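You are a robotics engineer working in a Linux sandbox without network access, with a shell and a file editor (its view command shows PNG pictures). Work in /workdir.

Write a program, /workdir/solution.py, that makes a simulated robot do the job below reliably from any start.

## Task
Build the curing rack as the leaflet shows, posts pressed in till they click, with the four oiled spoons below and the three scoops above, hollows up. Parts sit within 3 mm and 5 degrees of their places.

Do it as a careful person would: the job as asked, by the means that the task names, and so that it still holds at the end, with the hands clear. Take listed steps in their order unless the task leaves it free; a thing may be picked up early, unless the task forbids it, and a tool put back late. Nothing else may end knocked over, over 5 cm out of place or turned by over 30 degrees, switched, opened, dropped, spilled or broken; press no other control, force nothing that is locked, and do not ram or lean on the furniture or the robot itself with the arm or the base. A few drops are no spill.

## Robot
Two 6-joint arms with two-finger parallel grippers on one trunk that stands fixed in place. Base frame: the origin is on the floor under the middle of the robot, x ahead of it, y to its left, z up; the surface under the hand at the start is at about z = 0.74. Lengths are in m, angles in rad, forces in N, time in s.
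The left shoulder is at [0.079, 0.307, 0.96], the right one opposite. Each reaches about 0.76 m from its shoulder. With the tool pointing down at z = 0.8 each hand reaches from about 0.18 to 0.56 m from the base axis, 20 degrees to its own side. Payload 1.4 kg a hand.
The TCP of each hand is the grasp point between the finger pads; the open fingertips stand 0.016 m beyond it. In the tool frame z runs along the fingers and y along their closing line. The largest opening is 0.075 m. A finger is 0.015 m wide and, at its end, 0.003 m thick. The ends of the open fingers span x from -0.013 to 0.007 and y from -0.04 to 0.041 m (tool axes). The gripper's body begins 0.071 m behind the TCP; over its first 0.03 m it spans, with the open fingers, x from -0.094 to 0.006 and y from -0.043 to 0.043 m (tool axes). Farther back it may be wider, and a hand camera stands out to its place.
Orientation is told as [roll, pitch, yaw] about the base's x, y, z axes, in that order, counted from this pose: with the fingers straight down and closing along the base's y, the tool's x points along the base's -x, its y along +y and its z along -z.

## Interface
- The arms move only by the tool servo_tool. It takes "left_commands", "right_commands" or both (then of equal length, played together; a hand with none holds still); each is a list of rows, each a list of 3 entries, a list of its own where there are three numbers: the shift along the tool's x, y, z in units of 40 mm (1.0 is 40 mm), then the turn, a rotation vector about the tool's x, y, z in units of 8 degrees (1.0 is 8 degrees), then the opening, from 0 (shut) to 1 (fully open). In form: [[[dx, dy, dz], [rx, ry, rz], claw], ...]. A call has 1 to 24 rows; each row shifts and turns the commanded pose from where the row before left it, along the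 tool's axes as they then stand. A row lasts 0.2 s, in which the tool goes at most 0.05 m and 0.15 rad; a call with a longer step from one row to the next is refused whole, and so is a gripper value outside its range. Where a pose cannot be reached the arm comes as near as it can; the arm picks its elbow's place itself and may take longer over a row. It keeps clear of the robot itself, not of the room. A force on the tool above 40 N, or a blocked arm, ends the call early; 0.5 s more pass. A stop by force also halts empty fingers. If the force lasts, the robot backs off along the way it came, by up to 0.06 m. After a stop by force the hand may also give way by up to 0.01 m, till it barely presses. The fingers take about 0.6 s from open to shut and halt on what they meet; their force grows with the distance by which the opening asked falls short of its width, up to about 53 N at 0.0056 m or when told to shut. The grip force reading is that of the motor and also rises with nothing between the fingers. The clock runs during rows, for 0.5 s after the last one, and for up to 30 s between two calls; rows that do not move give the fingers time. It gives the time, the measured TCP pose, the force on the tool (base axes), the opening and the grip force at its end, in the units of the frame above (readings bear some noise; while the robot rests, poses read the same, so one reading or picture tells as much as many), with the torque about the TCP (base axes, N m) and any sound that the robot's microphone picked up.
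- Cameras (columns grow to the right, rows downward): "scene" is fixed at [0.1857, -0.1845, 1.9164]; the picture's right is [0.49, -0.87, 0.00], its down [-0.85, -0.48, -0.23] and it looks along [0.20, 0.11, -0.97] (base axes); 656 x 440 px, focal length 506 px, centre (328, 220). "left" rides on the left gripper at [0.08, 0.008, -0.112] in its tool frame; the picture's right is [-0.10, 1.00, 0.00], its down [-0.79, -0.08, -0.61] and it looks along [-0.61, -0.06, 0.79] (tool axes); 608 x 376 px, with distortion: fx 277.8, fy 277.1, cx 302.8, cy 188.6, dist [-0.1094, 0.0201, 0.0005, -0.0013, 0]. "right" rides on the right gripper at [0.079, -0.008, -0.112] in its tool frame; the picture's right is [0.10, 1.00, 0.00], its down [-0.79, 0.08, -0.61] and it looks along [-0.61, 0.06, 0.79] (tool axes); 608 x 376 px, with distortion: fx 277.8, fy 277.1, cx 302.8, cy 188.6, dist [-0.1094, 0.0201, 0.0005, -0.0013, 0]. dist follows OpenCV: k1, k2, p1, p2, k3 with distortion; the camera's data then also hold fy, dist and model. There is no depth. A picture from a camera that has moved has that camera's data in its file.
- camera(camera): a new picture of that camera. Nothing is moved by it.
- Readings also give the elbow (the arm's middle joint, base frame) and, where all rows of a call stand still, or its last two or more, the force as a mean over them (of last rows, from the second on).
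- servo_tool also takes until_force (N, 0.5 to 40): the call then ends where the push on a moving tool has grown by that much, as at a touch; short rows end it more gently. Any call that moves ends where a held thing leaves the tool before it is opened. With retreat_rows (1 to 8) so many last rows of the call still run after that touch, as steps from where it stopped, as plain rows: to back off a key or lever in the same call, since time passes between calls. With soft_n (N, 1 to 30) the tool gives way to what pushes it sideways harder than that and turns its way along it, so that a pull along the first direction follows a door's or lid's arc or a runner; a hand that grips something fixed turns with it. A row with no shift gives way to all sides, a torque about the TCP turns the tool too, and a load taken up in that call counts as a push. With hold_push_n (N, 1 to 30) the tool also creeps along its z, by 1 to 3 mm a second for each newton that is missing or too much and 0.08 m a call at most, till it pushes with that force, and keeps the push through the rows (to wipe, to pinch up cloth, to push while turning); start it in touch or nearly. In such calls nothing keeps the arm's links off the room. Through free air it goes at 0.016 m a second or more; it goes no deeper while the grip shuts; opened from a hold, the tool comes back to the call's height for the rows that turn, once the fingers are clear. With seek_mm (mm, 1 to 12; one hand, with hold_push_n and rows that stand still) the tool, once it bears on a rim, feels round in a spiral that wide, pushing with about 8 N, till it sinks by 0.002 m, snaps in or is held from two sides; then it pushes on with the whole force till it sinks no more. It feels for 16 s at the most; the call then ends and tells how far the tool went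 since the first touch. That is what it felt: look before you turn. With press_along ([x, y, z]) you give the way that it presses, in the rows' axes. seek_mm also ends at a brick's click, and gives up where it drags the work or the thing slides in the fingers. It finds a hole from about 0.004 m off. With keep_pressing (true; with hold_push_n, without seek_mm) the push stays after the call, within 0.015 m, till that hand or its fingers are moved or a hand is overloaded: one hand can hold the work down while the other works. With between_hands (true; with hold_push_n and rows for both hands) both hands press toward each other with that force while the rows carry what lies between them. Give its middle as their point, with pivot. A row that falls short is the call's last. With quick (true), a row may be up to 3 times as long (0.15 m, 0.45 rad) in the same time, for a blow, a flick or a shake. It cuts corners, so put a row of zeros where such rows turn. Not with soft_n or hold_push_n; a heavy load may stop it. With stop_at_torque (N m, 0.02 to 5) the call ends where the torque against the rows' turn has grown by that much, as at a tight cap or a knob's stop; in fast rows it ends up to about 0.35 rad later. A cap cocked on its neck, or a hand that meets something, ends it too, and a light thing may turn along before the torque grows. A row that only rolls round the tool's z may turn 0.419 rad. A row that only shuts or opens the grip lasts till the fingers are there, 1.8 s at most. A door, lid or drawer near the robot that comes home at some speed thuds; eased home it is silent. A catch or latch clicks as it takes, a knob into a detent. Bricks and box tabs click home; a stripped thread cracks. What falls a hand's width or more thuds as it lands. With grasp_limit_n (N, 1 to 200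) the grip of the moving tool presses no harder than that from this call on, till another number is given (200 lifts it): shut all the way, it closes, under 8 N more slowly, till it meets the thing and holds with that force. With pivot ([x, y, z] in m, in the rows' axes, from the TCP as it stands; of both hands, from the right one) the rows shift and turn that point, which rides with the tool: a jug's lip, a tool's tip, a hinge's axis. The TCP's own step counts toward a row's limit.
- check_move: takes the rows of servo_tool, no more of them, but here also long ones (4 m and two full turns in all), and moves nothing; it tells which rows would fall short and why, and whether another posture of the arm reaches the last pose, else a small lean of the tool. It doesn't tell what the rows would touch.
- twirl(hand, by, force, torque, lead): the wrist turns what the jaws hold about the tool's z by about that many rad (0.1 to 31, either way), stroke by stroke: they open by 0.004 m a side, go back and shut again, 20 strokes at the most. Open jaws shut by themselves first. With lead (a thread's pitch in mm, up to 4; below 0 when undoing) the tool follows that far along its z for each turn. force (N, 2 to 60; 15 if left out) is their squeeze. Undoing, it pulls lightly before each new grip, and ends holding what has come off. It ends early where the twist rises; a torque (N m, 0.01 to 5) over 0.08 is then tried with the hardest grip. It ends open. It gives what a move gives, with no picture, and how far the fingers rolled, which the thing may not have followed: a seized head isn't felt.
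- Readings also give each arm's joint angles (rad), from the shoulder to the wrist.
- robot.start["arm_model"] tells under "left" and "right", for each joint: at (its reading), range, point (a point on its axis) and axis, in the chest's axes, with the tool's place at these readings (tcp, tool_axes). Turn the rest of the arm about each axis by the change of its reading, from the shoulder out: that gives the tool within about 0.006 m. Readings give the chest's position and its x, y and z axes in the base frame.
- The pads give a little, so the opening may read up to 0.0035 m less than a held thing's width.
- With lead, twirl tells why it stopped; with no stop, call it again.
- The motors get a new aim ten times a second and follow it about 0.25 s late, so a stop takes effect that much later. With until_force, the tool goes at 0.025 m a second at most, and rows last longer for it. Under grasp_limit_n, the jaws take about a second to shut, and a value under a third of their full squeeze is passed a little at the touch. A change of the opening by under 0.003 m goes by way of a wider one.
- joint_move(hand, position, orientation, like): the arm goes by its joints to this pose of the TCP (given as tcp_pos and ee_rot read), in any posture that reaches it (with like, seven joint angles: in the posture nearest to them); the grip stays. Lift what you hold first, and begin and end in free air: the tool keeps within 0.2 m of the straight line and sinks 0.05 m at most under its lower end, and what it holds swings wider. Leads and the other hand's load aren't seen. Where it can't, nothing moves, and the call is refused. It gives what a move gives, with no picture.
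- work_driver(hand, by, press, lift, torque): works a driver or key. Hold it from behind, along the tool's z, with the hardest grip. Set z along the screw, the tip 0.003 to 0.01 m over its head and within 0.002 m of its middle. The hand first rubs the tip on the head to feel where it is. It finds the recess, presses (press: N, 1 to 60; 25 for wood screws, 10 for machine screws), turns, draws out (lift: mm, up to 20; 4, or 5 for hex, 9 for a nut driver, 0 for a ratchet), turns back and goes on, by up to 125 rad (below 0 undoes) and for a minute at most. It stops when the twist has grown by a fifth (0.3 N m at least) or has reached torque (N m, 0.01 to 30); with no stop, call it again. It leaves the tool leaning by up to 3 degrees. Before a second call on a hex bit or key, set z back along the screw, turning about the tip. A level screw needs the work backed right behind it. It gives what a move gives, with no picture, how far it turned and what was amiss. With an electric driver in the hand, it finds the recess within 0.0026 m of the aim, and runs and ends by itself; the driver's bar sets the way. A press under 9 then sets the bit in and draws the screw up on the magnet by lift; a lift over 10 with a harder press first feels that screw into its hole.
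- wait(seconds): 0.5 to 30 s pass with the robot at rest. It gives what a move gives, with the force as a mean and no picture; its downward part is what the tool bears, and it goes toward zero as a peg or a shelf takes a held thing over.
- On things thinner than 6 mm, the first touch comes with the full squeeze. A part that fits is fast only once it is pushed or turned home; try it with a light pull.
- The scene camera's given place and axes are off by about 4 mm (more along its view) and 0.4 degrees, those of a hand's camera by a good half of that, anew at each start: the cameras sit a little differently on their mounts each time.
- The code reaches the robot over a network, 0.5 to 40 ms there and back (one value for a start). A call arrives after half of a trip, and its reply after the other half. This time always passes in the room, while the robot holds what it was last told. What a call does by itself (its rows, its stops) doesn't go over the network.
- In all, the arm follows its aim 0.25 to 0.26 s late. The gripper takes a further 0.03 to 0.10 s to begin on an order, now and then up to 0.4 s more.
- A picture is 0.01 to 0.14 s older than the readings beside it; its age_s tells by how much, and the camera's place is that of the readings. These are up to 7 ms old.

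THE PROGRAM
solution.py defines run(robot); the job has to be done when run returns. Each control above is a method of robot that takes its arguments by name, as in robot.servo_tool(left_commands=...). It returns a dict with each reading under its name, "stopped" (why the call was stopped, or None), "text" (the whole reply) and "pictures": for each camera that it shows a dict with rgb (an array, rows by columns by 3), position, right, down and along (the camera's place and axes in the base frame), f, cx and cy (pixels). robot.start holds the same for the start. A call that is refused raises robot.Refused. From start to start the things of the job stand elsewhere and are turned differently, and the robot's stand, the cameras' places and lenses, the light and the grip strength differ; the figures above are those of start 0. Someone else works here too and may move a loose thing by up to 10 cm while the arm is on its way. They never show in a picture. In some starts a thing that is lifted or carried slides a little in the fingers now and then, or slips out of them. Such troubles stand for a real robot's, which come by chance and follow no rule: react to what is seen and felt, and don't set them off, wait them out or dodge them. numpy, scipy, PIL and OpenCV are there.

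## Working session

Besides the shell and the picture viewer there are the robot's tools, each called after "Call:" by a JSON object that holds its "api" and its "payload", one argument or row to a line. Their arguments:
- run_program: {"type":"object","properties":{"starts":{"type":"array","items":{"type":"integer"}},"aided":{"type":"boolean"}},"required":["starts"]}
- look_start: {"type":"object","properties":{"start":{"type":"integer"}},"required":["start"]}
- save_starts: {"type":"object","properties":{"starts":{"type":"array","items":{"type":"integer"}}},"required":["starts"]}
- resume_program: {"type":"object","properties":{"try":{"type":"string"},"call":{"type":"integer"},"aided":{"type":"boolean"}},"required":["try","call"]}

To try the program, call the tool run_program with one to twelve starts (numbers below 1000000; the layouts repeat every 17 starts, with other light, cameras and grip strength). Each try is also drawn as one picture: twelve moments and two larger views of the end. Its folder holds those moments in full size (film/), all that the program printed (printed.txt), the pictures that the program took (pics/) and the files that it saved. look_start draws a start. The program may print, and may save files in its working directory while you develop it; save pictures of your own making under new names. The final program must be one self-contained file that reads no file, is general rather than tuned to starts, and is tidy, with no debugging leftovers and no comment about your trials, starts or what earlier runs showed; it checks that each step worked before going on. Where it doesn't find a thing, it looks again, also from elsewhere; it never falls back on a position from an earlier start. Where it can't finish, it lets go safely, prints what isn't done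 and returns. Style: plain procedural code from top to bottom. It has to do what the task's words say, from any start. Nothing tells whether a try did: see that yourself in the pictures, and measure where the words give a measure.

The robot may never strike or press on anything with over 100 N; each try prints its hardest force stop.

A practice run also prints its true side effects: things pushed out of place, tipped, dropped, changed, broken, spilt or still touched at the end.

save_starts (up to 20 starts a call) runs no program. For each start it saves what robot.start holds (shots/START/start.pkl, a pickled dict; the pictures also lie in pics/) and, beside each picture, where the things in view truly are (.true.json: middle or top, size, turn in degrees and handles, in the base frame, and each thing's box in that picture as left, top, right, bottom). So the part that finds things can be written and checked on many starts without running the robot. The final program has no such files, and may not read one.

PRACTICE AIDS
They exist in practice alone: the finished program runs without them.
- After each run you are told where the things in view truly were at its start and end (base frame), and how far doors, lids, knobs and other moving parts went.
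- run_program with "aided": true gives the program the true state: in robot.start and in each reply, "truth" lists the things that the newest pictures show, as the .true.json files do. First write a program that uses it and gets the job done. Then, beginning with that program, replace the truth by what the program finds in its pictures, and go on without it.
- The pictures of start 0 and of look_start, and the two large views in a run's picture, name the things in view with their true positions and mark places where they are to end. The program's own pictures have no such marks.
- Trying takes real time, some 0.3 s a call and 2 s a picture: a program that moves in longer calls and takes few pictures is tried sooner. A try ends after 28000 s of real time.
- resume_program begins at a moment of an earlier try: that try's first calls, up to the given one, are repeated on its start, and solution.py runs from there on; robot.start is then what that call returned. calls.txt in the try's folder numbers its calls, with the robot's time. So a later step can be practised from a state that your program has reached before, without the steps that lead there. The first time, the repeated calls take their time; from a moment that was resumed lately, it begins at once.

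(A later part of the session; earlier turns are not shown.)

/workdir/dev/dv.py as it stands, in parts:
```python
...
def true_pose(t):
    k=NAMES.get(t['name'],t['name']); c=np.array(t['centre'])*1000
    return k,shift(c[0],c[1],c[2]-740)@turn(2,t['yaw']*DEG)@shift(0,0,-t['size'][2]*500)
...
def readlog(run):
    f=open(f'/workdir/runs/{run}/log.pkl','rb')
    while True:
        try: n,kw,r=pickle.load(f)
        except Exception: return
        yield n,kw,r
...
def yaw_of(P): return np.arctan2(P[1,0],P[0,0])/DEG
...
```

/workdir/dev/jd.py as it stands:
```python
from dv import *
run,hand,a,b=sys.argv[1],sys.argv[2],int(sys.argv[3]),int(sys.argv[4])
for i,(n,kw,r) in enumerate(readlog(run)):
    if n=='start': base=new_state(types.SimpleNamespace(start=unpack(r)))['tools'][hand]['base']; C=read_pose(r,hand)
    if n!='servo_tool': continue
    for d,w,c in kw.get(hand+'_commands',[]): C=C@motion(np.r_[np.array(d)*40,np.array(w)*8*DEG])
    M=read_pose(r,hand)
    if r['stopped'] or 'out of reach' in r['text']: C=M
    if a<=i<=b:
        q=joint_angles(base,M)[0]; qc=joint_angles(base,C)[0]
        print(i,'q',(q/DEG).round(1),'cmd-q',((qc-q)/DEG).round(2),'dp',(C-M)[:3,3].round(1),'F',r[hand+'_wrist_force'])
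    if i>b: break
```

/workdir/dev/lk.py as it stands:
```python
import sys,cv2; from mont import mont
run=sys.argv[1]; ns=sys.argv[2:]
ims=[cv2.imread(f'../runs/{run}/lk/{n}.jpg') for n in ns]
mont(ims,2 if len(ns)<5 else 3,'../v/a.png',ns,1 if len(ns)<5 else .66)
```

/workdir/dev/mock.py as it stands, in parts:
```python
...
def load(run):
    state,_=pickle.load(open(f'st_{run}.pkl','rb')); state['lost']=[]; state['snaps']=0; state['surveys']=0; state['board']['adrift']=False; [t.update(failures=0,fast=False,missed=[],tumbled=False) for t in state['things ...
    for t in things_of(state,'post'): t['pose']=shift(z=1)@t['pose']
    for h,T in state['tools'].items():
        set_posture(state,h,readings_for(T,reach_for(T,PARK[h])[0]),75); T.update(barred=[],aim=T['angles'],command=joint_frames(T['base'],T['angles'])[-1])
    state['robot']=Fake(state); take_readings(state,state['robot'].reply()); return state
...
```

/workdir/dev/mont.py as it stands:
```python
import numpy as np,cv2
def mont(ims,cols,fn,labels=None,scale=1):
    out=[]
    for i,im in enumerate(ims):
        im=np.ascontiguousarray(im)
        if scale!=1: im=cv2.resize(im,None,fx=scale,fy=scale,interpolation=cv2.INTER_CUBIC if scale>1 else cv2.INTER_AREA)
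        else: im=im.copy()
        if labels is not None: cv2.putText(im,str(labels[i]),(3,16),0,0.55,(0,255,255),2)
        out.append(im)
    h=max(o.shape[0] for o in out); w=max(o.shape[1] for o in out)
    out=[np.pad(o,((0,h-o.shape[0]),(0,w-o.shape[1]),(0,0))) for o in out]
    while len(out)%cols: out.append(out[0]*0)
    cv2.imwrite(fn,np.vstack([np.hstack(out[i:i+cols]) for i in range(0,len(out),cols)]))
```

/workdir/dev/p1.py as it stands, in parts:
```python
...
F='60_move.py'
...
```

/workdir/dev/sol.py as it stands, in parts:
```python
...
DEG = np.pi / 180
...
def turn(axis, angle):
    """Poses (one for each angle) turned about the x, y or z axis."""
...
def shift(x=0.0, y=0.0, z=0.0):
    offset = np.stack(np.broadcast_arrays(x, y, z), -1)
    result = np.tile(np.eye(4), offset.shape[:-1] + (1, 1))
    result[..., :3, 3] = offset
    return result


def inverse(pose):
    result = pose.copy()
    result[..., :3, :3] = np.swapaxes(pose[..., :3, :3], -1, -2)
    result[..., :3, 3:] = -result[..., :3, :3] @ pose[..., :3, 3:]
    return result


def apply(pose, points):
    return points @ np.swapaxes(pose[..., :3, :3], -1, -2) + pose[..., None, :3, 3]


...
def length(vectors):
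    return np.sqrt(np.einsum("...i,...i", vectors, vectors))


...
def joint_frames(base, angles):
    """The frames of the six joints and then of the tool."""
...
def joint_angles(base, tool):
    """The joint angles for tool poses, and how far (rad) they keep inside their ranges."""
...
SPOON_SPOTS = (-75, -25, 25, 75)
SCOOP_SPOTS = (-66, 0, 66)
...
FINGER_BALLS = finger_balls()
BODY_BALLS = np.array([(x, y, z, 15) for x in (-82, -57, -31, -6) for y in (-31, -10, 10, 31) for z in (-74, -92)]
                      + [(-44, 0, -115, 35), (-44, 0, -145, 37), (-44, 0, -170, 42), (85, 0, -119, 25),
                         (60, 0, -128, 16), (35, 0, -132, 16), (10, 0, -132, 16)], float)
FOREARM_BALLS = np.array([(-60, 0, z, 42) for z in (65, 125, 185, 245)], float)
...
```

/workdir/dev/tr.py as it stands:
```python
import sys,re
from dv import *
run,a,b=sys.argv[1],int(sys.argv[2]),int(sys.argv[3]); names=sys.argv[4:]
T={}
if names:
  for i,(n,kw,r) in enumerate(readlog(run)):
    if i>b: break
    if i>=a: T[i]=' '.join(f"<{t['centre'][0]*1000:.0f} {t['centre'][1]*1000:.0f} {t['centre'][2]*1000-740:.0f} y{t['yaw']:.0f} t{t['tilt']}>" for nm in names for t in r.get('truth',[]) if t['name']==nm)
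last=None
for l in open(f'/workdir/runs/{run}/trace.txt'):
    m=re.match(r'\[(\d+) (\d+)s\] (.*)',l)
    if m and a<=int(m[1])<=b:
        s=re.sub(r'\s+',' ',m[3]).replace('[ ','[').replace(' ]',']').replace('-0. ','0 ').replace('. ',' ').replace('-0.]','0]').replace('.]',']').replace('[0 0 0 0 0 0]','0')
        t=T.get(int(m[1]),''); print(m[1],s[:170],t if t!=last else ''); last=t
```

```bash
cd /workdir/dev; cat > body2.py <<'EOF'
from dv import *
from scipy.optimize import least_squares
base,D=pickle.load(open('/workdir/dev/bodyD.pkl','rb'))
def balls(P):
    q=joint_angles(base,P)[0]; F=joint_frames(base,q)
    g=[(F[6]@shift(y=s*37.5),FINGER_BALLS*[1,s,1,1]) for s in(1,-1)]+[(F[6],BODY_BALLS),(F[2],FOREARM_BALLS)]
    return np.vstack([np.c_[apply(f,b[:,:3]),b[:,3]] for f,b in g])
H=np.array([balls(d[2]) for d in D if d[2] is not None]); C=np.array([balls(d[1]) for d in D if d[2] is None]); HP=np.array([d[2] for d in D if d[2] is not None])
def box(B,lo,hi):
    d=np.maximum(np.array(lo)-B[...,:3],B[...,:3]-np.array(hi)); return length(np.maximum(d,0))+np.minimum(d.max(-1),0)-B[...,3]
def parts(p,B):
    X,Y,z0,z1,r,zt=p[:6]
    a=box(B,[-300,-Y,z0],[X,Y,z1]); rr=length(B[...,:2]-[60,300])-r; d=np.stack([rr,np.maximum(z1-B[...,2],B[...,2]-zt)],-1); b=length(np.maximum(d,0))+np.minimum(d.max(-1),0)-B[...,3]
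    c=box(B,[-300,-p[7],-500],[p[6],p[7],p[8]])
    return np.stack([a,b,c],-1)
def dist(p,B): return parts(p,B).min((-1,-2))
f=lambda p:np.r_[dist(p,H),np.minimum(dist(p,C),0)]
r=least_squares(f,[155,440,100,140,60,260,-30,150,300],loss='soft_l1',f_scale=2); p=r.x; print(p.round(1)); d=dist(p,H); print(np.percentile(d,[0,2,10,50,90,98,100]),np.sort(dist(p,C))[:8])
P=parts(p,H)
for i in np.argsort(-abs(d))[:40]:
    j,k=np.unravel_index(P[i].argmin(),P[i].shape); print(round(d[i],1),HP[i,:3,3].round(),'tilt',round(np.arccos(-HP[i,2,2])/DEG),'ball',j-2*len(FINGER_BALLS),H[i,j].round(),'part',k,'q',(joint_angles(base,HP[i])[0]/DEG).round())
EOF
python body2.py
```

```text
[166.8 432.1 -42.9 109.7  63.1 249.8 -12.9  49.9 281.5]
[-32.16 -20.01 -11.53   0.13   5.12  10.7   21.74] [-6.05 -2.24  0.74  1.42  2.68  2.84  2.9   5.18]
-32.2 [288. 112.  20.] tilt 48 ball 35 [160. 180.  36.  25.] part 0 q [-45.  22. 165. -53. -13. -12.]
-28.0 [299. 419.  10.] tilt 46 ball 35 [155. 429.  31.  25.] part 0 q [ 40.  21. 164. -43.  30.  34.]
-25.9 [185. 270.  40.] tilt 5 ball 35 [111. 264. 166.  25.] part 1 q [ -8.   6. 153.  26.   1. -12.]
-25.7 [195. 213. 150.] tilt 48 ball 35 [113. 333. 167.  25.] part 1 q [ -6. -62. 163.  43.  34.  38.]
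-23.0 [232. 191. 110.] tilt 36 ball 35 [117. 269. 156.  25.] part 1 q [-32. -35. 164.  15.   1.   2.]
21.7 [ 91. 158. 150.] tilt 1 ball -50 [ 94. 210. 208.  11.] part 1 q [-63. -23. 143.  59.  -1. -64.]
-21.5 [230. 287.  70.] tilt 10 ball 35 [126. 294. 173.  25.] part 1 q [ -4.  -8. 153.  25.  -0.  -0.]
21.3 [133. 400. 150.] tilt 12 ball 35 [143. 343. 285.  25.] part 1 q [ 72. -11. 139.  63.   6. -28.]
-19.0 [210. 407. 110.] tilt 37 ball 35 [129. 293. 153.  25.] part 1 q [ 25. -41. 165.  22. -17. -24.]
-18.4 [257. 292. 110.] tilt 44 ball 35 [120. 336. 136.  25.] part 1 q [  9. -45. 170.  14.  18.  19.]
-17.0 [189. 463.  20.] tilt 18 ball 35 [ 74. 440. 107.  25.] part 0 q [ 53.   8. 156.   3.  12.  41.]
-16.5 [269. 155.  40.] tilt 47 ball 35 [175. 266.  60.  25.] part 0 q [-27.   6. 172. -43.  17.  16.]
-16.4 [160. 109. 150.] tilt 46 ball 35 [ 98. 239. 172.  25.] part 1 q [-61. -47. 162.  19.   3.   3.]
-15.9 [289. -32.  20.] tilt 42 ball 35 [176.  55.  53.  25.] part 0 q [-60.  31. 132. -22. -14. -17.]
-15.6 [294. -74.  10.] tilt 40 ball 35 [176.   4.  47.  25.] part 0 q [-63.  38. 119. -13. -18. -23.]
-15.2 [168. 248.  20.] tilt 19 ball -47 [153. 211.   8.   1.] part 0 q [-18.  25. 144.  31.   3.  -9.]
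-15.0 [272. -61.  70.] tilt 36 ball 35 [175.  39. 115.  25.] part 0 q [-62.  24. 122.  -1. -10. -13.]
-14.2 [319.  91.  10.] tilt 40 ball 35 [178.  86.  47.  25.] part 0 q [-49.  26. 142. -15. -30. -43.]
-14.1 [ 93.  52. 150.] tilt 7 ball 35 [ -2.  22. 257.  25.] part 2 q [-77.  -2. 126.  56.  -7. -94.]
14.0 [116. 489.  40.] tilt 5 ball 35 [ 84. 399. 151.  25.] part 1 q [ 73.   9. 146.  20.   0.   3.]
13.8 [143. 373. 150.] tilt 15 ball -96 [104. 364. 138.   1.] part 1 q [ 63. -12. 140.  64.   7. -27.]
-13.4 [293. 182.  20.] tilt 41 ball 35 [178. 266.  54.  25.] part 0 q [-23.  14. 167. -41.   9.  10.]
-13.2 [254.  60.  20.] tilt 14 ball 35 [177. 139. 116.  25.] part 0 q [-51.  26. 128.  12.  -1.  -5.]
-13.2 [280. 260.  10.] tilt 31 ball 35 [179. 348.  67.  25.] part 0 q [ -3.  10. 164. -20.  19.  34.]
-12.9 [240. 259.  40.] tilt 42 ball 35 [179. 388.  72.  25.] part 0 q [ 11.  -3. 166.   4.  40.  71.]
-12.9 [ 75. -58. 150.] tilt 13 ball -5 [-14. -42. 193.  11.] part 2 q [-98.  32.  87.  68. -10.  56.]
-12.8 [ 75. 133. 250.] tilt 50 ball 35 [102. 276. 262.  25.] part 1 q [-65. -60. 142.  54.  27.  25.]
12.5 [ 67.  69. 150.] tilt 35 ball -1 [ 11.  47. 200.  11.] part 2 q [-102.  -18.  142.   38.  -31.  -58.]
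-12.5 [323. 166.  40.] tilt 44 ball 35 [179. 172.  66.  25.] part 0 q [-36.  12. 158. -29. -23. -25.]
-12.1 [252. 127.  20.] tilt 14 ball 35 [178. 210. 116.  25.] part 0 q [-42.  18. 141.   7.   1.   6.]
-12.1 [213. 326.  70.] tilt 10 ball 35 [128. 265. 172.  25.] part 1 q [ 12. -12. 157.  26.  -4. -23.]
11.9 [226. 276. 200.] tilt 18 ball 35 [112. 306. 287.  25.] part 1 q [ -8. -31. 136.  58.   2.   6.]
-11.8 [230. 262. 110.] tilt 30 ball 35 [100. 235. 170.  25.] part 1 q [-21. -35. 161.  29. -16. -29.]
-11.7 [318. -96.  10.] tilt 35 ball 35 [180. -92.  59.  25.] part 0 q [-63.  49.  93.  20. -30. -56.]
-11.5 [238. 280.  70.] tilt 35 ball 35 [175. 403. 120.  25.] part 0 q [ 12. -14. 160.  23.  33.  72.]
-11.5 [323. 389.  40.] tilt 45 ball 35 [180. 410.  64.  25.] part 0 q [ 30.   9. 162. -30.  26.  29.]
-10.9 [305. 296.  70.] tilt 35 ball 35 [178. 351. 118.  25.] part 0 q [  6.  -8. 160.  -3.  17.  25.]
-10.8 [167. 216.  20.] tilt 13 ball -47 [157. 178.   7.   1.] part 0 q [-25.  19. 147.  25.   5. -22.]
-10.5 [258. 339.  10.] tilt 8 ball 35 [180. 402. 116.  25.] part 0 q [  7.  15. 150.  10.   6.  46.]
-10.3 [204. 278. 110.] tilt 35 ball 35 [ 99. 367. 158.  25.] part 1 q [ 10. -48. 165.  39.  26.  44.]
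```

```bash
cd /workdir/dev; cat > body2.py <<'EOF'
from dv import *
from scipy.optimize import least_squares
base,D=pickle.load(open('/workdir/dev/bodyD.pkl','rb'))
HP=np.array([d[2] for d in D if d[2] is not None]); CP=np.array([d[1] for d in D if d[2] is None])
def balls(P,p):
    q=joint_angles(base,P)[0]; F=joint_frames(base,q)
    bb=BODY_BALLS.copy(); bb[:32,3]+=p[9]; bb[32:35,3]+=p[10]; bb[35]+=[p[11],0,p[12],p[13]]; bb[36:,3]+=p[14]
    fb=FINGER_BALLS.copy(); fb[:,3]+=p[15]
    g=[(F[6]@shift(y=s*37.5),fb*[1,s,1,1]) for s in(1,-1)]+[(F[6],bb),(F[2],FOREARM_BALLS+[0,0,0,p[16]])]
    return np.concatenate([np.concatenate([apply(f,b[:,:3]),np.broadcast_to(b[:,3:],(len(P),len(b),1))],-1) for f,b in g],1)
def box(B,lo,hi):
    d=np.maximum(np.array(lo)-B[...,:3],B[...,:3]-np.array(hi)); return length(np.maximum(d,0))+np.minimum(d.max(-1),0)-B[...,3]
def parts(p,B):
    X,Y,z0,z1,r,zt=p[:6]
    a=box(B,[-300,-Y,z0],[X,Y,z1]); b=box(B,[60-r,300-p[17],z1],[60+r,300+p[17],zt])
    c=box(B,[-300,-p[7],-500],[p[6],p[7],p[8]])
    return np.stack([a,b,c],-1)
def dist(p,P): return parts(p,balls(P,p)).min((-1,-2))
f=lambda p:np.r_[dist(p,HP),np.minimum(dist(p,CP),0),p[9:17]*.1]
rng=np.random.default_rng(0); best=None
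for k in range(14):
    r=least_squares(f,np.array([160,440,70,125,50,250,-20,100,300,0,0,0,0,0,0,0,0,50.])+rng.normal(0,1,18)*[8,8,40,10,8,20,20,40,40,3,3,3,3,3,3,3,3,8],loss='soft_l1',f_scale=2,max_nfev=40)
    if best is None or r.cost<best.cost: best=r
p=best.x; print(best.cost,p.round(1)); d=dist(p,HP); print(np.percentile(d,[0,2,10,50,90,98,100]),np.sort(dist(p,CP))[:8])
H=balls(HP,p); P=parts(p,H)
for i in np.argsort(-abs(d))[:25]:
    j,k=np.unravel_index(P[i].argmin(),P[i].shape); print(round(d[i],1),HP[i,:3,3].round(),'tilt',round(np.arccos(-HP[i,2,2])/DEG),'ball',j-2*len(FINGER_BALLS),H[i,j].round(),'part',k,'q',(joint_angles(base,HP[i])[0]/DEG).round())
EOF
time python body2.py
```

```text
749.3494410148587 [285.2 486.4 165.  105.   45.2 232.3 -61.7  97.3 260.7  16.8  -1.2   2.8  20.7   8.4  16.2  23.2   0.   11.4]
[-14.77  -4.48  -3.1   -0.05   4.68   6.73  20.2 ] [-4.42 -3.57 -2.23 -0.78 -0.53 -0.43 -0.22  0.27]
20.2 [ 64. -64. 250.] tilt 34 ball 35 [-13.  38. 282.  33.] part 2 q [-95.   3. 102.  48. -22. -37.]
19.9 [ 66. 474. 200.] tilt 43 ball 35 [129. 359. 211.  33.] part 1 q [ 66. -48. 148.  51. -33. -44.]
-14.8 [195. 213. 150.] tilt 48 ball 35 [120. 322. 151.  33.] part 1 q [ -6. -62. 163.  43.  34.  38.]
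12.7 [258. 203. 200.] tilt 37 ball 35 [146. 268. 225.  33.] part 1 q [-24. -38. 144.  37.   4.   5.]
-11.4 [230. 287.  70.] tilt 10 ball 35 [127. 294. 152.  33.] part 1 q [ -4.  -8. 153.  25.  -0.  -0.]
10.3 [215. 259. 200.] tilt 22 ball 35 [ 97. 253. 257.  33.] part 1 q [-18. -37. 139.  57.  -8. -19.]
-8.7 [185. 270.  40.] tilt 5 ball 35 [106. 264. 146.  33.] part 1 q [ -8.   6. 153.  26.   1. -12.]
8.0 [127. 479.  20.] tilt 3 ball 36 [121. 414. 145.  32.] part 0 q [ 72.  15. 146.  16.  -1. -12.]
7.2 [160. 109. 150.] tilt 46 ball -96 [198. 119. 137.  24.] part 0 q [-61. -47. 162.  19.   3.   3.]
6.4 [ 91. 158. 150.] tilt 1 ball -96 [ 86. 196. 136.  24.] part 0 q [-63. -23. 143.  59.  -1. -64.]
6.2 [272. 248. 150.] tilt 35 ball -96 [284. 285. 136.  24.] part 0 q [-15. -34. 153.  25.  -1.  -2.]
6.2 [ 67.  69. 150.] tilt 35 ball -96 [ 95.  97. 136.  24.] part 0 q [-102.  -18.  142.   38.  -31.  -58.]
6.2 [323. 389.  40.] tilt 45 ball 17 [276. 364. 127.  32.] part 0 q [ 30.   9. 162. -30.  26.  29.]
6.0 [132. 191. 150.] tilt 9 ball -98 [169. 202. 135.  24.] part 0 q [-61.  -9. 136.  62.  -1.   9.]
6.0 [135. 205. 150.] tilt 7 ball -96 [131. 244. 135.  24.] part 0 q [-44. -31. 147.  60.  -5. -44.]
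6.0 [ 93.  52. 150.] tilt 7 ball -96 [ 79.  88. 135.  24.] part 0 q [-77.  -2. 126.  56.  -7. -94.]
6.0 [133. 400. 150.] tilt 12 ball -98 [ 95. 394. 135.  24.] part 0 q [ 72. -11. 139.  63.   6. -28.]
5.9 [147. 372. 150.] tilt 17 ball -98 [110. 362. 135.  24.] part 0 q [ 68. -13. 142.  64.  10. -36.]
5.9 [143. 373. 150.] tilt 15 ball -98 [104. 373. 135.  24.] part 0 q [ 63. -12. 140.  64.   7. -27.]
5.9 [162. 417. 150.] tilt 29 ball -96 [124. 425. 135.  24.] part 0 q [ 38. -42. 153.  47. -20. -40.]
5.8 [ 82.  13. 150.] tilt 10 ball -47 [ 63.  48. 135.  24.] part 0 q [-88.   7. 117.  51.   9.  59.]
5.8 [189. 158. 200.] tilt 27 ball 35 [112. 254. 249.  33.] part 1 q [-47. -34. 139.  49.   2.   4.]
5.8 [ 67. -11. 150.] tilt 28 ball -96 [ 88. -44. 135.  24.] part 0 q [-83.   4. 121.  40.  24.  58.]
5.7 [137. 415. 150.] tilt 24 ball -96 [149. 452. 135.  24.] part 0 q [ 67. -32. 147.  62.  24.  83.]
5.6 [147. 511.  20.] tilt 17 ball 33 [224. 478. 146.  36.] part 0 q [ 46.  24. 140.  22. -16.  68.]
real	5m59.766s
user	5m25.986s
sys	0m0.395s
```

```bash
cd /workdir/dev; cat > body2.py <<'EOF'
from dv import *
from scipy.optimize import least_squares
base,D=pickle.load(open('/workdir/dev/bodyD.pkl','rb'))
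HP=np.array([d[2] for d in D if d[2] is not None]); CP=np.array([d[1] for d in D if d[2] is None])
HP=HP[(HP[:,0,3]>100)]; CP=CP[CP[:,0,3]>100]
def balls(P,p):
    b=np.array([[p[6],p[7],p[8],p[9]],[p[6],-p[7],p[8],p[9]],[p[10],p[11],p[12],p[13]],[p[14],p[15],p[16],p[17]],[p[14],-p[15],p[16],p[17]],[0,40,10,p[18]],[0,-40,10,p[18]],[-44,0,p[19],p[20]]])
    return np.concatenate([apply(P,b[:,:3]),np.broadcast_to(b[:,3:],(len(P),len(b),1))],-1)
def box(B,lo,hi):
    d=np.maximum(np.array(lo)-B[...,:3],B[...,:3]-np.array(hi)); return length(np.maximum(d,0))+np.minimum(d.max(-1),0)-B[...,3]
def parts(p,B):
    X,Y,z0,z1,r,zt=p[:6]
    a=box(B,[-300,-Y,z0],[X,Y,z1]); rr=length(B[...,:2]-[60,300])-r; d=np.stack([rr,np.maximum(z1-B[...,2],B[...,2]-zt)],-1); b=length(np.maximum(d,0))+np.minimum(d.max(-1),0)-B[...,3]
    return np.stack([a,b],-1)
def dist(p,P): return parts(p,balls(P,p)).min((-1,-2))
p0=np.array([150,420,60,120,50,260, -70,40,-85,25, 85,0,-119,25, -10,40,-85,25, 10,-170,45.])
f=lambda p:np.r_[dist(p,HP),np.minimum(dist(p,CP),0),(p-p0)*.03]
rng=np.random.default_rng(0); best=None
for k in range(40):
    r=least_squares(f,(p0 if best is None or k%2 else best.x)+rng.normal(0,10,len(p0)),loss='soft_l1',f_scale=1,max_nfev=60)
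    if best is None or r.cost<best.cost: best=r
p=best.x; print(best.cost,p.round(1)); d=dist(p,HP); print(np.percentile(d,[0,2,10,50,90,98,100]),np.sort(dist(p,CP))[:8])
H=balls(HP,p); P=parts(p,H)
print(np.unique(P.reshape(len(P),-1).argmin(1),return_counts=True))
for i in np.argsort(-abs(d))[:16]:
    j,k=np.unravel_index(P[i].argmin(),P[i].shape); print(round(d[i],1),HP[i,:3,3].round(),'tilt',round(np.arccos(-HP[i,2,2])/DEG),'ball',j,H[i,j].round(),'part',k,'q',(joint_angles(base,HP[i])[0]/DEG).round())
EOF
time timeout 200 python body2.py
```

```text
423.14331146550234 [ 151.9  426.8   70.4  116.9   44.6  258.6  -84.    48.3  -65.7   30.9   85.4    9.1 -127.3   28.2   -4.8   52.1  -57.    27.6   23.3 -178.6   55.6]
[-15.85  -6.66  -3.32   0.     3.16   8.36  14.47] [ 1.85  4.23  6.49  7.58 10.23 11.2  13.88 13.91]
(array([ 0,  2,  3,  4,  5,  6,  7,  8,  9, 10, 12, 13, 15]), array([ 4, 27,  1, 65, 15, 21,  5, 66,  6, 23, 31,  3,  1]))
-15.8 [185. 270.  40.] tilt 5 ball 2 [110. 273. 174.  28.] part 1 q [ -8.   6. 153.  26.   1. -12.]
14.5 [207.  12. 110.] tilt 2 ball 6 [190.  48. 100.  23.] part 0 q [-72.  19. 114.  48.  -2.  83.]
-14.4 [210. 407. 110.] tilt 37 ball 2 [118. 294. 159.  28.] part 1 q [ 25. -41. 165.  22. -17. -24.]
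14.4 [116. 489.  40.] tilt 5 ball 2 [ 75. 401. 159.  28.] part 0 q [ 73.   9. 146.  20.   0.   3.]
11.8 [201. 435. 110.] tilt 38 ball 6 [187. 397. 102.  23.] part 0 q [ 64.  -9. 146.  45.  38.  94.]
-11.4 [232. 191. 110.] tilt 36 ball 2 [118. 279. 163.  28.] part 1 q [-32. -35. 164.  15.   1.   2.]
10.5 [205. 250. 150.] tilt 3 ball 2 [136. 290. 281.  28.] part 1 q [-20. -10. 135.  58.  -0.   3.]
8.8 [215. 471.  40.] tilt 48 ball 3 [188. 412.  81.  28.] part 0 q [ 24.  17. 146.  23. -48. -98.]
8.8 [226. 276. 200.] tilt 18 ball 2 [111. 315. 294.  28.] part 1 q [ -8. -31. 136.  58.   2.   6.]
-8.6 [256.  35.  70.] tilt 1 ball 1 [160.  35. 138.  31.] part 0 q [-61.  24. 117.  40.   1.  89.]
-7.6 [230. 287.  70.] tilt 10 ball 2 [125. 303. 181.  28.] part 1 q [ -4.  -8. 153.  25.  -0.  -0.]
7.5 [299. 419.  10.] tilt 46 ball 2 [149. 439.  37.  28.] part 0 q [ 40.  21. 164. -43.  30.  34.]
7.1 [147. 306. 200.] tilt 4 ball 6 [129. 271. 190.  23.] part 1 q [ -7. -29. 136.  77.  -1.  18.]
6.8 [138. 355. 250.] tilt 7 ball 6 [133. 315. 240.  23.] part 1 q [ 27. -37. 126.  85.   4.  35.]
-6.7 [230. 262. 110.] tilt 30 ball 2 [ 93. 243. 177.  28.] part 1 q [-21. -35. 161.  29. -16. -29.]
6.7 [110. 439. 200.] tilt 10 ball 1 [134. 335. 250.  31.] part 1 q [ 40. -33. 139.  74. -10.  90.]
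real	0m41.299s
user	0m37.305s
sys	0m0.287s
```

```bash
cd /workdir/dev; F=1 python ov.py 016_start84; python tr.py 016_start84 255 400 | grep -v "slide\|settle\|claw" | cut -c1-190
```

```text
== 016_start84 SURVEY missing [] | 36 pos:r40 f4.3 snap [0.3 0.4]F | 82 pos:r30 f10.1 f8.5 snap [1.5 1.8]F | 147 pos:r18 f5.3 snap [0.3 0.3]F | 191 pos:r9 f5.1 snap [0.5 0.6]F (393s) | 246 spobowcom:r20 f74.8 f63.3 f-0.4 [0.2 0.3]F (448s) STRAIGHTEN | 306 spohancom:r0 !pick | 311 spohancom:r0 f84.3 f83.7 !engage !thread !put f1.1 T[1.6 0.4] STRAIGHTEN | 420 spohancom:r1 f85.2 f84.0 !engage !thread !put f83.5 f83.0 !engage !thread !put f0.9 T[1.8 0.3] | 594 spohancom:r0 f84.2 f84.2 !engage !thread !put ID3-> [] f82.1 f82.5 !engage !thread !put f1.5 T[0.6 0.4] FORGET@786:spoon STRAIGHTEN STRAIGHTEN ID3-> [] | 835 spohancom:r0 f75.8 f66.4 f2.4 [0.8 0.2]F (1359s) | 875 spo:l1 f0.0 T[1.8 0.7] | 900 spo:r20 f-1.2 [0.6 0.9] | 945 spo:l45 STOP@952 !pick | 954 spo:l44 f-0.8 [0.4 1.1] | 997 spo:l30 f0.6 [1.6 0.5] | 1048 spo:l10 f-0.1 [0.5 0.8] (1691s) | 1088 spa:l20 f51.8 f-0.2 [0.6 0.3]F | 1120 spa:l10 f52.6 f0.2 [0.6 0.2]F | 1154 spa:r30 f47.7 f-0.2 [1.2 0.1]F | 1191 spa:r0 f51.3 f2.0 [0.6 0.1]F (1902s) STRAIGHTEN | 1245 scobowcom:r1 f2.6 T[0.9 0.3] | 1267 scobowcom:l38 f30.0 f16.4 f-0.5 [0.6 0.3]F (2046s) | 1319 scohancom:r12 f29.0 f15.3 f0.5 [1.1 0.2]F (2106s) | 1360 sco:l21s15b f-0.2 T[0.6 0 ] | 1385 sco:r20 STOP@1392 !pick | 1394 sco:r45 !pick | 1402 sco:l45s5b !pick | 1417 sco:r20 FORGET@1425:scoop !pick ID3-> [] | 1437 sco:r20
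258  look right tool [0.7 -0.9 0.7 0.1 0.2 0.1] spoon bowl comb [0.5 0.1 0.1 -0.1 0.1 0.3] 
258  pick True 
260  travel right [511.7 -97.6 136.3] True err [-2.7 0.2 -2.8] 
261  look right tool [1.5 -0.5 0.3 0.1 0.2 0.2] spoon bowl comb [0.2 0 0.2 -0.1 -0.2 0] board [-0.1 0.1 0 0 0 0] 
265  look right tool [-0.2 0 -0.5 0 -0.1 0] spoon bowl comb [0 0 0.1 0.1 -0.1 0] board 0 
265  line_up True 
269  lower [-0.6 0 15] -> [-0.7 0.5 -1.7] [-0.1 0.6 0] F [5.6 1.1 1.2] 
270  look right tool [0.8 -0.3 0.2 0.1 0.1 0.1] spoon bowl comb [0.2 0 0 0 -0.2 0] board 0 
270  feel 74.8 of 86 [1.2 0.8 74.5 0.6 -0.1 0.1] 
273  lower [-0.9 1.1 10.5] -> [0 0.5 -1.2] [0.2 0.3 0.4] F [5 2.6 0.1] 
274  look right tool [0.1 0.2 0.6 0 0.1 0.1] spoon bowl comb [0 0 0.1 0.1 0 0] board 0 
274  feel 63.3 of 86 [0.6 -0.1 62.9 0.3 -0.2 0.4] 
274  engage True 
276  look right tool [0.1 -0.1 -0.4 0.1 0.2 0] spoon bowl comb [-0.1 0 0 0.1 0.4 0] board 0 
276  feel -0.4 of 86 [1.6 0.1 -0.4 0 0 0.4] 
276  thread True 
280  look right tool [0.6 0.3 1.1 -0.1 0.1 0.1] spoon bowl comb [0.2 -0.1 0 0.1 0 0.3] board [0.2 0 0 0 0 0.1] 
280  put True spoon bowl comb board [0 39 18] off [0.2 0.3] fast 
282  travel right [470 -70 130] True err [-2.2 -3.3 -2.5] 
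283  look right tool [0.5 0.7 1.3 -0.2 0.1 0.1] spoon bowl comb [0.1 0.2 0 0 0 0] 
283 STEP spoon bowl comb True [0.2 0.3] 
283  leans [-2.7 1.4] [-0.8 -0.5] 1 
285  travel right [220 -430 280] True err [-2.4 1.5 -1.8] 
287  travel left [437.8 71.5 134.5] True err [0.9 -0.7 -0.5] 
288  look left tool [0.4 0.2 -0.2 0.1 -0.1 0] post [0 0 0.1 -0.2 0.1 0] 
291  look left tool [-0.3 0.9 0.1 0.1 -0.1 -0.2] post [0 0 0 -0.1 0.1 0] 
295  look left tool [0.2 -0.6 0.3 0 0 0.2] post [-0.5 0 0 0 0.1 0] board 0 
296  upright [-0.5 0.2 0.3 0.4 -1.5 -90] -> [0.6 -0.7 0 -0.1 -0.7 -90.3] 
300  look left tool [0.5 0.5 0.8 0 0.1 0] post [-0.1 0 0 -0.6 -0.4 0] board [0.1 -0.1 0 0 0 -0.1] 
302  travel left [470 70 130] True err [-0.6 0.2 0.3] 
303  look left tool [0.2 -0.1 -0.2 0 -0.1 0.1] post [0 -0.1 0.2 0.1 -0.2 0] 
305  travel left [380 70 130] True err [-1 0.3 0.1] 
306  look left tool [-0.3 -1.3 0.9 0.3 0.1 0.1] post [0 0 0 -0.1 0 0] 
306  straighten None 
306 PLAN spoon handle comb [0 -39 18] right at [421.1 -361.8 17.3] tilt 0 pinch [0 0 9] w 28.0 cost 0.1 skew 0 roll -0 
308  travel left [220 430 280] True err [-0.5 -1.1 0.2] 
310  travel right [421.1 -361.6 52.2] True err [-0.2 -0.4 -0.2] 
311  look right tool [0.2 0.3 0 -0.1 0 0.1] spoon handle comb [-8 -8.7 0 0 0 1.1] 
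311  pick False 
311  leans [-1.1 0.9] [-0.7 -0.6] 0 
311 PLAN spoon handle comb [0 -39 18] right at [413.1 -370.4 17.3] tilt 0 pinch [0 0 9] w 28.0 cost 0.5 skew 0 roll -0 
313  travel right [413.1 -370.3 52.2] True err [-1.1 0.6 0] 
314  look right tool [0.5 -0.1 0.5 0 0.1 0.2] spoon handle comb [0 0.1 0 0 0 0.1] 
317  look right tool [-0.5 -0.5 -0.6 0.1 -0.1 0.1] spoon handle comb 0 
322  look right tool [-0.3 0.8 0.7 0 0 0] spoon handle comb [-0.3 0 0.3 0.1 -0.1 -0.3] 
322  pick True 
324  travel right [434.5 -51.7 136.8] True err [0.9 -1.7 -0.2] 
325  look right tool [-1.2 0.2 -0.1 0 -0.2 -0.2] spoon handle comb [0.1 0 0.1 0.1 -0.2 0] board [0 0.1 0 0 0 0] 
337  look right tool [0.6 -0.4 0.4 0 0.1 0] spoon handle comb [0 0 0.1 0.1 0 0] board 0 
337  line_up True 
342  lower [0.4 -0.5 14.4] -> [-1 -4.3 -3.2] [-1.3 0.6 -0.5] F [7.7 4.9 2.7] 
343  look right tool [0.5 0.9 0.4 -0.1 0.3 -0.2] spoon handle comb [-0.7 0 0.8 -0.1 3.6 0] board 0 
343  feel 84.3 of 86 [-4.9 1.1 74 0.5 4.9 -0.5] 
346  look right tool [-0.5 0.5 0.8 -0.1 0 -0.1] spoon handle comb [0 0 -0.2 -0.1 0.4 0] board [0 0.1 0 0 0 0] 
358  look right tool [-0.1 -0.2 -0.3 0.1 -0.1 0.1] spoon handle comb [0 0 -0.1 0 0 0] board 0 
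361  look right tool [0.2 0.1 0.4 0 0.1 0] spoon handle comb 0 board 0 
361  line_up True 
366  lower [-0.8 -0.3 13.1] -> [-0.6 -5.8 -0.6] [-1.8 1.1 0] F [2.4 2.5 3.1] 
367  look right tool [0.4 0.4 -0.5 0.1 0.2 0] spoon handle comb [-0.4 0 0.3 0 1.7 0] board 0 
367  feel 83.7 of 86 [-6.1 0.3 76.2 1 3.5 0] 
369  engage False 
369  thread False 
369  put False spoon handle comb board [0 -39 18] off [91.3 0.7]  
371  travel right [425 0 130] True err [2.8 0.8 0.6] 
372  look right tool [-0.6 0.1 -0.4 0 0 0.1] post [0 0 0 0 -0.1 0] 
374  travel right [380 70 130] True err [-0.6 -0.4 -0.4] 
375  look right tool [-1.2 0.2 0.3 0 -0.1 0.1] post 0 
377  travel right [425 -210 130] True err [1.4 -0.6 -0.7] 
378  look right tool [0.3 0.3 0.2 0 0 -0.1] post [0 0 0 -2.1 0.5 0] 
381  travel right [470 -210 130] True err [2 -0.2 1.7] 
382  look right tool [-1.3 0.1 0.4 0 -0.2 -0.1] post [0 0 0 0 -0.2 0] 
382  leans [-1.3 0.9] [2.1 1.5] 1 
384  travel right [481.5 -249.9 31.7] True err [1.1 0.3 -1.5] 
385  look right tool [-0.6 -1 -0.5 0.1 -0.1 0.1] spoon handle comb [0 0 0 0 0.1 0] board [0 -0.1 0 0 0 0] 
387  look right tool [0.1 -0.6 0 0 0 0.1] spoon handle comb 0 board [-0.1 0 0 0 0 0] 
387  line_up True 
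389  lower [-0.9 -0.2 4.7] -> [-1.7 0.5 0] [-0.3 0.3 -0.2] F [-9.2 -1.7 5.9] 
390  look right tool [-0.7 -1 -1 0.1 -0.1 0.1] spoon handle comb [0.3 0 -0.1 0 -1.1 0] board 0 
390  feel 1.1 of 0 [-1.8 1.1 -0.5 -0.3 -0.8 -0.1] 
390  lay True 
394  look right tool [0.2 -0.6 0.9 0.1 0.1 0.2] spoon handle comb [0.3 -0.6 0 0.3 -0.3 -0.1] board [-0.1 -0.1 0 0 0 0] 
394  put True spoon handle comb table [480 -250 0] off [1.6 0.4]  
394  leans [-1.3 0.8] [1.8 1.3] 1 
396  travel right [435.1 -178.1 134.4] True err [-0.5 -0.7 0] 
397  look right tool [-0.3 -0.6 -0.7 0.1 -0.1 0.2] post 0 
400  look right tool [0.3 -0.9 -0.1 0.1 0.1 0.2] post 0 
```

```bash
cd /workdir/dev; python lk.py 016_start84 337 343 367 382; python tr.py 016_start84 337 345 'spoon handle comb' 'drip board'| cut -c1-250; python jd.py 016_start84 right 337 344; cat lean.py
```

```text
337  look right tool [0.6 -0.4 0.4 0 0.1 0] spoon handle comb [0 0 0.1 0.1 0 0] board 0 <441 -99 120 y89 t1> <480 -50 9 y-90 t0>
337  line_up True 
342  lower [0.4 -0.5 14.4] -> [-1 -4.3 -3.2] [-1.3 0.6 -0.5] F [7.7 4.9 2.7] <438 -103 107 y89 t6> <480 -50 9 y-90 t0>
343  look right tool [0.5 0.9 0.4 -0.1 0.3 -0.2] spoon handle comb [-0.7 0 0.8 -0.1 3.6 0] board 0 
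343  feel 84.3 of 86 [-4.9 1.1 74 0.5 4.9 -0.5] 
344  slide [434.6 -51.3 122] err [-1.6 -2.7 -3.8] [0.1 0.5 0.5] F [8.4 5.8 2] <438 -102 112 y89 t3> <480 -50 9 y-90 t0>
345  slide [434.6 -51.3 134] err [3.6 7.7 -5.9] [0.6 -2.6 0.4] F [-0.4 1.5 -3.7] <443 -90 119 y89 t1> <480 -50 9 y-90 t0>
338 q [ 36.6  52.8  54.3  73.6  -3.6 -46. ] cmd-q [-0.33  1.35 -2.88  1.79  0.3  -0.12] dp [ 4.4 -1.1  2. ] F [-3.2, -3.3, -2.2]
339 q [ 36.4  52.4  55.8  72.5  -2.9 -45.9] cmd-q [-0.29  0.99 -2.27  0.54 -0.5  -0.31] dp [5.6 3.  1.3] F [5.8, 4.8, 0.5]
340 q [ 36.4  52.4  56.   72.2  -2.9 -46. ] cmd-q [-0.44  1.19 -2.12 -0.28 -1.35 -0.41] dp [ 6.9  5.4 -1.5] F [-2.3, -1.1, 1.6]
341 q [ 36.3  52.7  55.9  71.8  -3.1 -45.9] cmd-q [-0.41  1.07 -1.51 -1.   -1.88 -0.61] dp [ 6.5  7.1 -3.5] F [-9.9, -5.6, 1.6]
342 q [ 36.3  52.5  57.5  69.9  -3.2 -45.9] cmd-q [-0.47  1.21 -2.55 -0.06 -2.38 -0.9 ] dp [ 6.6  8.3 -0. ] F [7.7, 4.9, 2.7]
344 q [ 35.3  48.1  62.8  65.7  -6.3 -46.8] cmd-q [-0.42  1.37 -2.75 -0.16 -2.38 -1.05] dp [8.  9.4 0.5] F [8.4, 5.8, 2.0]
from dv import *
run=sys.argv[1]
for n in map(int,sys.argv[2:]):
    state,hand,focus=lookstate(run,n); v=look(state,hand,focus); out=[]
    for t in things_of(state,'post'):
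        if t['parent'] is state['board']:
            sv=snapshot(state); loosen(state,t,np.array([.2,.2,1,3*DEG,3*DEG,0])); f=measure(state,t,v)
            if f and f['shown']>60:
                accept(state,f); P=t['pose']; out.append(f"{P[:3,3].round(1)} top{(P[:3,2]*100)[:2].round(1)} s{f['support']:.2f}")
            restore(state,sv)
    print(n,*out)
```

View /workdir/v/a.png

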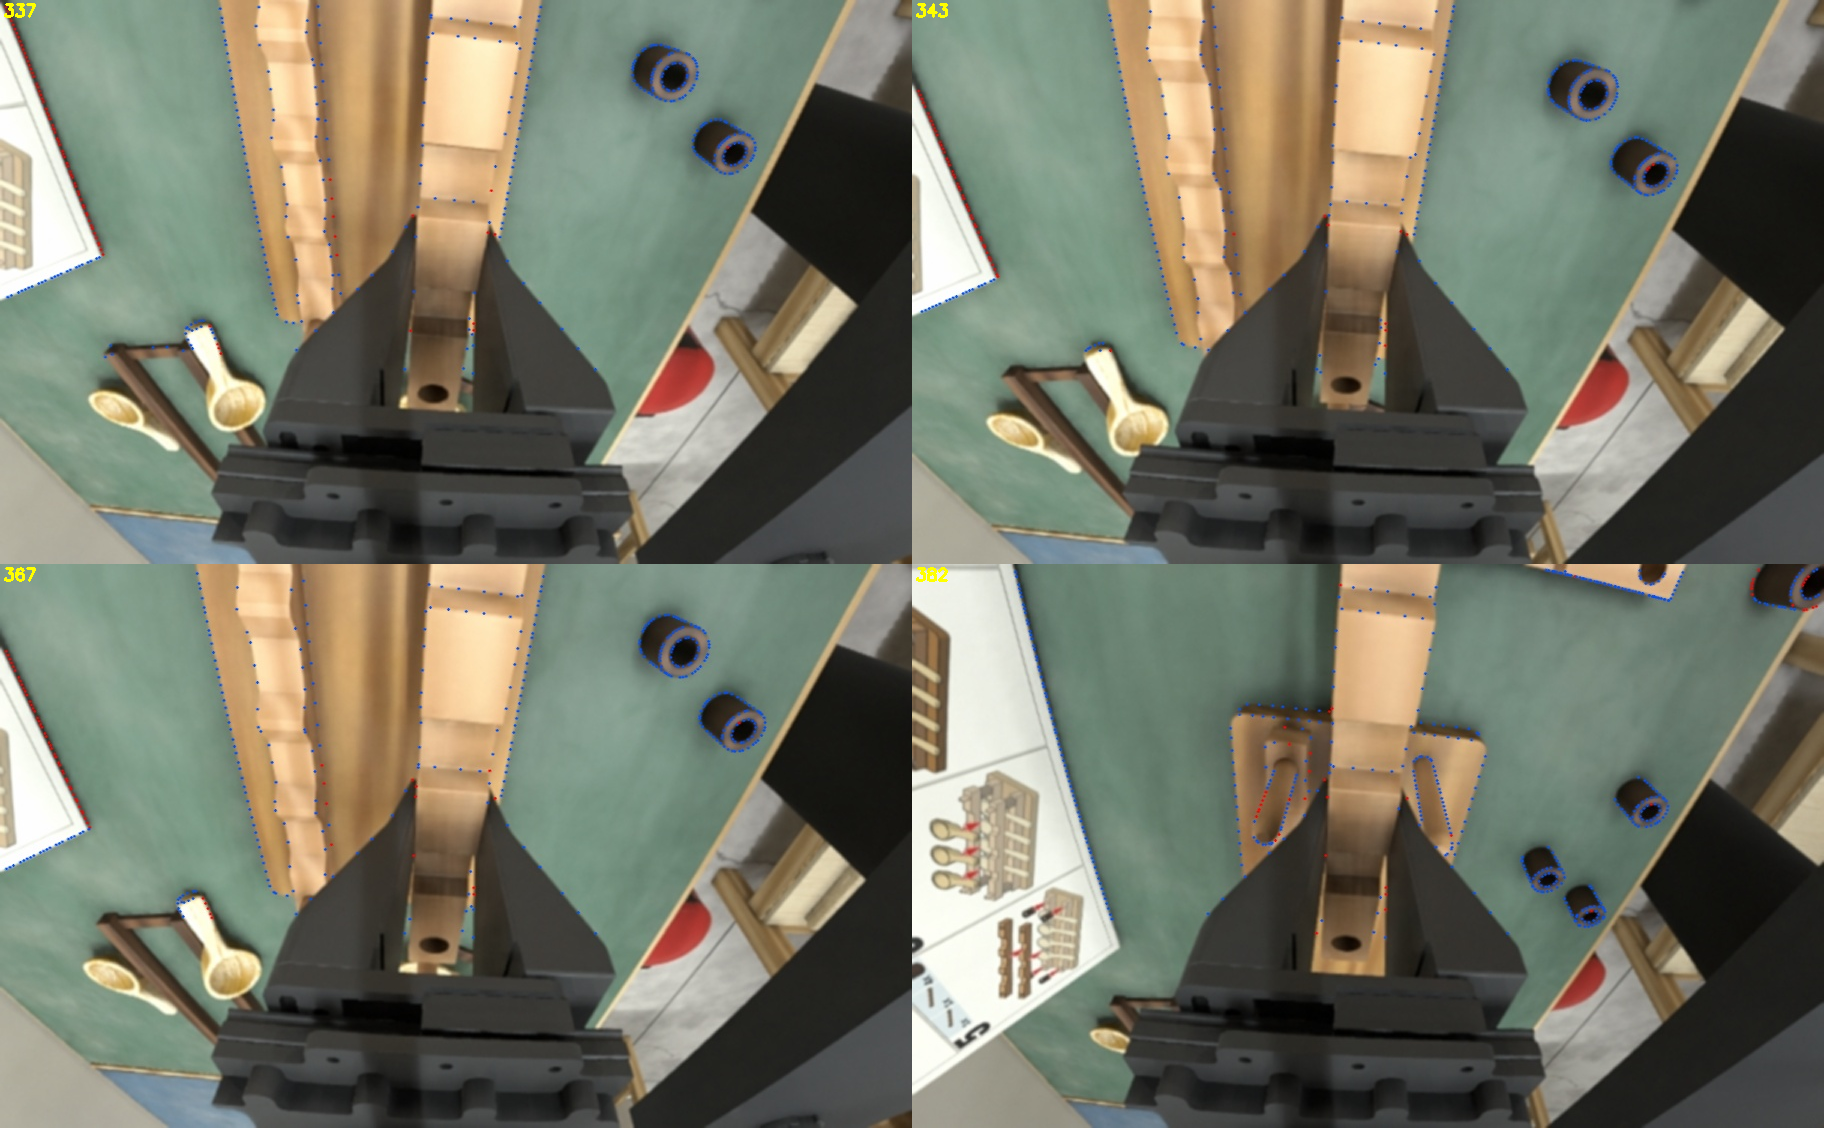

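```bash
cd /workdir/dev; cat > chk.py <<'EOF'
# last true place of each part in the board's axes, against its goal
from dv import *
for run in sys.argv[1:]:
    L=[r.get('truth',[]) for n,kw,r in readlog(run)]
    b=[t for T in L for t in T if t['name']=='drip board'][-1]; B=true_pose(b)[1]
    if B[1,0]>0: B=B@turn(2,np.pi)
    out=[]
    for kind,name,spots,v,z in (('spoon','oiled spoon',SPOON_SPOTS,-17.5,38),('scoop','oiled scoop',SCOOP_SPOTS,9.5,90)):
        for u in spots:
            for T in L[::-1]:
                bb=[t for t in T if t['name']=='drip board']; Bk=B
                if bb:
                    Bk=true_pose(bb[0])[1]
                    if Bk[1,0]>0: Bk=Bk@turn(2,np.pi)
                c=[(apply(inverse(Bk),(np.array(t['centre'])*1000-[0,0,740])[None])[0]-[u,v,z],t) for t in T if t['name']==name]
                c=[(e,t) for e,t in c if length(e)<24]
                if c:
                    e,t=c[0]; out.append(f"{kind[:2]}[{e[0]:.1f} {e[1]:.1f} {e[2]:.0f} y{(t['yaw']-yaw_of(Bk)-90+180)%360-180:.0f} t{t['tilt']}]"+'!'*bool(length(e)>2.5 or t['tilt']>3)); break
            else: out.append(kind[:2]+'[none]!')
    print(run,*out)
EOF
python chk.py 016_start68 016_start73 016_start74 016_start75 016_start76 016_start77 016_start78 016_start79 016_start80 016_start81 | sed 's/-0\.0/0/g'; python - <<'EOF'
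import sys; sys.path.insert(0,'/workdir/dev')
from dv import *
for n,kw,r in readlog('016_start73'): pass
print(r['truth'][:3])
EOF
```

```text
016_start68 sp[-0.3 1.5 0 y1 t0] sp[0.9 0.2 0 y1 t0] sp[1.0 -0.2 0 y1 t0] sp[0.9 1.5 0 y1 t0] sc[-1.6 1.0 0 y-1 t0] sc[-1.5 0.4 0 y-2 t0] sc[-0.3 -2.1 0 y-1 t0]
016_start73 sp[-0.7 0.1 0 y0 t0] sp[0.4 0.3 0 y0 t0] sp[-0.6 -0.4 0 y1 t0] sp[-0.6 -1.1 0 y0 t0] sc[-0.7 0.8 0 y0 t0] sc[-0.7 -0.5 0 y0 t0] sc[0.4 2.2 0 y-1 t0]
016_start74 sp[0.3 1.2 0 y1 t0] sp[0.3 -0.9 0 y0 t0] sp[0.3 -0.1 0 y1 t0] sp[0.3 0.8 0 y0 t0] sc[-0.2 -0.7 0 y0 t0] sc[-0.2 0.5 0 y0 t0] sc[-0.2 0.7 0 y-1 t0]
016_start75 sp[0.3 0.1 0 y1 t0] sp[0.4 0.3 0 y1 t0] sp[0.4 0.6 0 y1 t0] sp[-0.6 -0.1 0 y1 t0] sc[-0.6 1.8 0 y-1 t0] sc[-0.6 1.5 0 y0 t0] sc[-0.6 0.2 0 y0 t0]
016_start76 sp[-2.0 -0.5 0 y-1 t0] sp[-1.0 -0.2 0 y0 t0] sp[-0.9 0.2 0 y0 t0] sp[-1.8 -0.4 0 y-1 t0] sc[-0.5 1.0 0 y0 t0] sc[-1.5 0.6 0 y0 t0] sc[-1.4 0.1 0 y-1 t0]
016_start77 sp[-0.3 0.8 0 y3 t4]! sp[-0.3 0.9 0 y0 t0] sp[0.7 1.0 0 y1 t0] sp[0.7 0.2 0 y1 t0] sc[-0.8 1.7 0 y0 t3] sc[-0.8 0.5 0 y-1 t1] sc[-0.8 2.4 0 y-2 t0]
016_start78 sp[-1.7 -0.8 0 y0 t0] sp[-0.5 2.4 0 y1 t0] sp[-0.6 -0.4 0 y0 t0] sp[-0.6 -0.1 0 y0 t0] sc[-0.7 0.8 0 y0 t0] sc[-0.7 -0.5 0 y0 t0] sc[-0.6 0.2 0 y0 t0]
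016_start79 sp[-1.0 0.5 0 y1 t0] sp[0.0 0.5 0 y1 t0] sp[0.0 0.5 2 y-1 t4]! sp[-11.0 -12.5 10 y-67 t3]! sc[-1.0 0.5 0 y0 t1] sc[-1.0 1.5 0 y0 t0] sc[0.0 2.5 0 y0 t0]
016_start80 sp[-0.3 0.8 0 y1 t0] sp[0.7 -0.1 0 y1 t0] sp[-0.3 1.1 0 y0 t0] sp[-0.3 0.2 0 y1 t0] sc[0.2 0.7 0 y0 t0] sc[-0.8 0.5 0 y0 t1] sc[-0.8 0.4 0 y-1 t0]
016_start81 sp[-0.2 -0.2 0 y0 t0] sp[0.3 -0.2 0 y1 t0] sp[-0.1 0.9 0 y1 t0] sp[-0.4 2.0 0 y0 t0] sc[-0.8 -3.1 0 y0 t0]! sc[0.5 1.5 0 y-3 t1] sc[-1.0 0.5 0 y0 t0]
[{'name': 'drip board', 'centre': [0.451, 0.133, 0.749], 'size': [0.284, 0.15, 0.018], 'yaw': -88.0, 'tilt': 0, 'foot_top_z': [0.74, 0.758]}, {'name': 'spacer', 'centre': [0.416, 0.01, 0.793], 'size': [0.024, 0.024, 0.026], 'yaw': -8.0, 'tilt': 0, 'foot_top_z': [0.78, 0.806]}, {'name': 'spacer', 'centre': [0.486, 0.256, 0.793], 'size': [0.024, 0.024, 0.026], 'yaw': 83.0, 'tilt': 0, 'foot_top_z': [0.78, 0.806]}]
```

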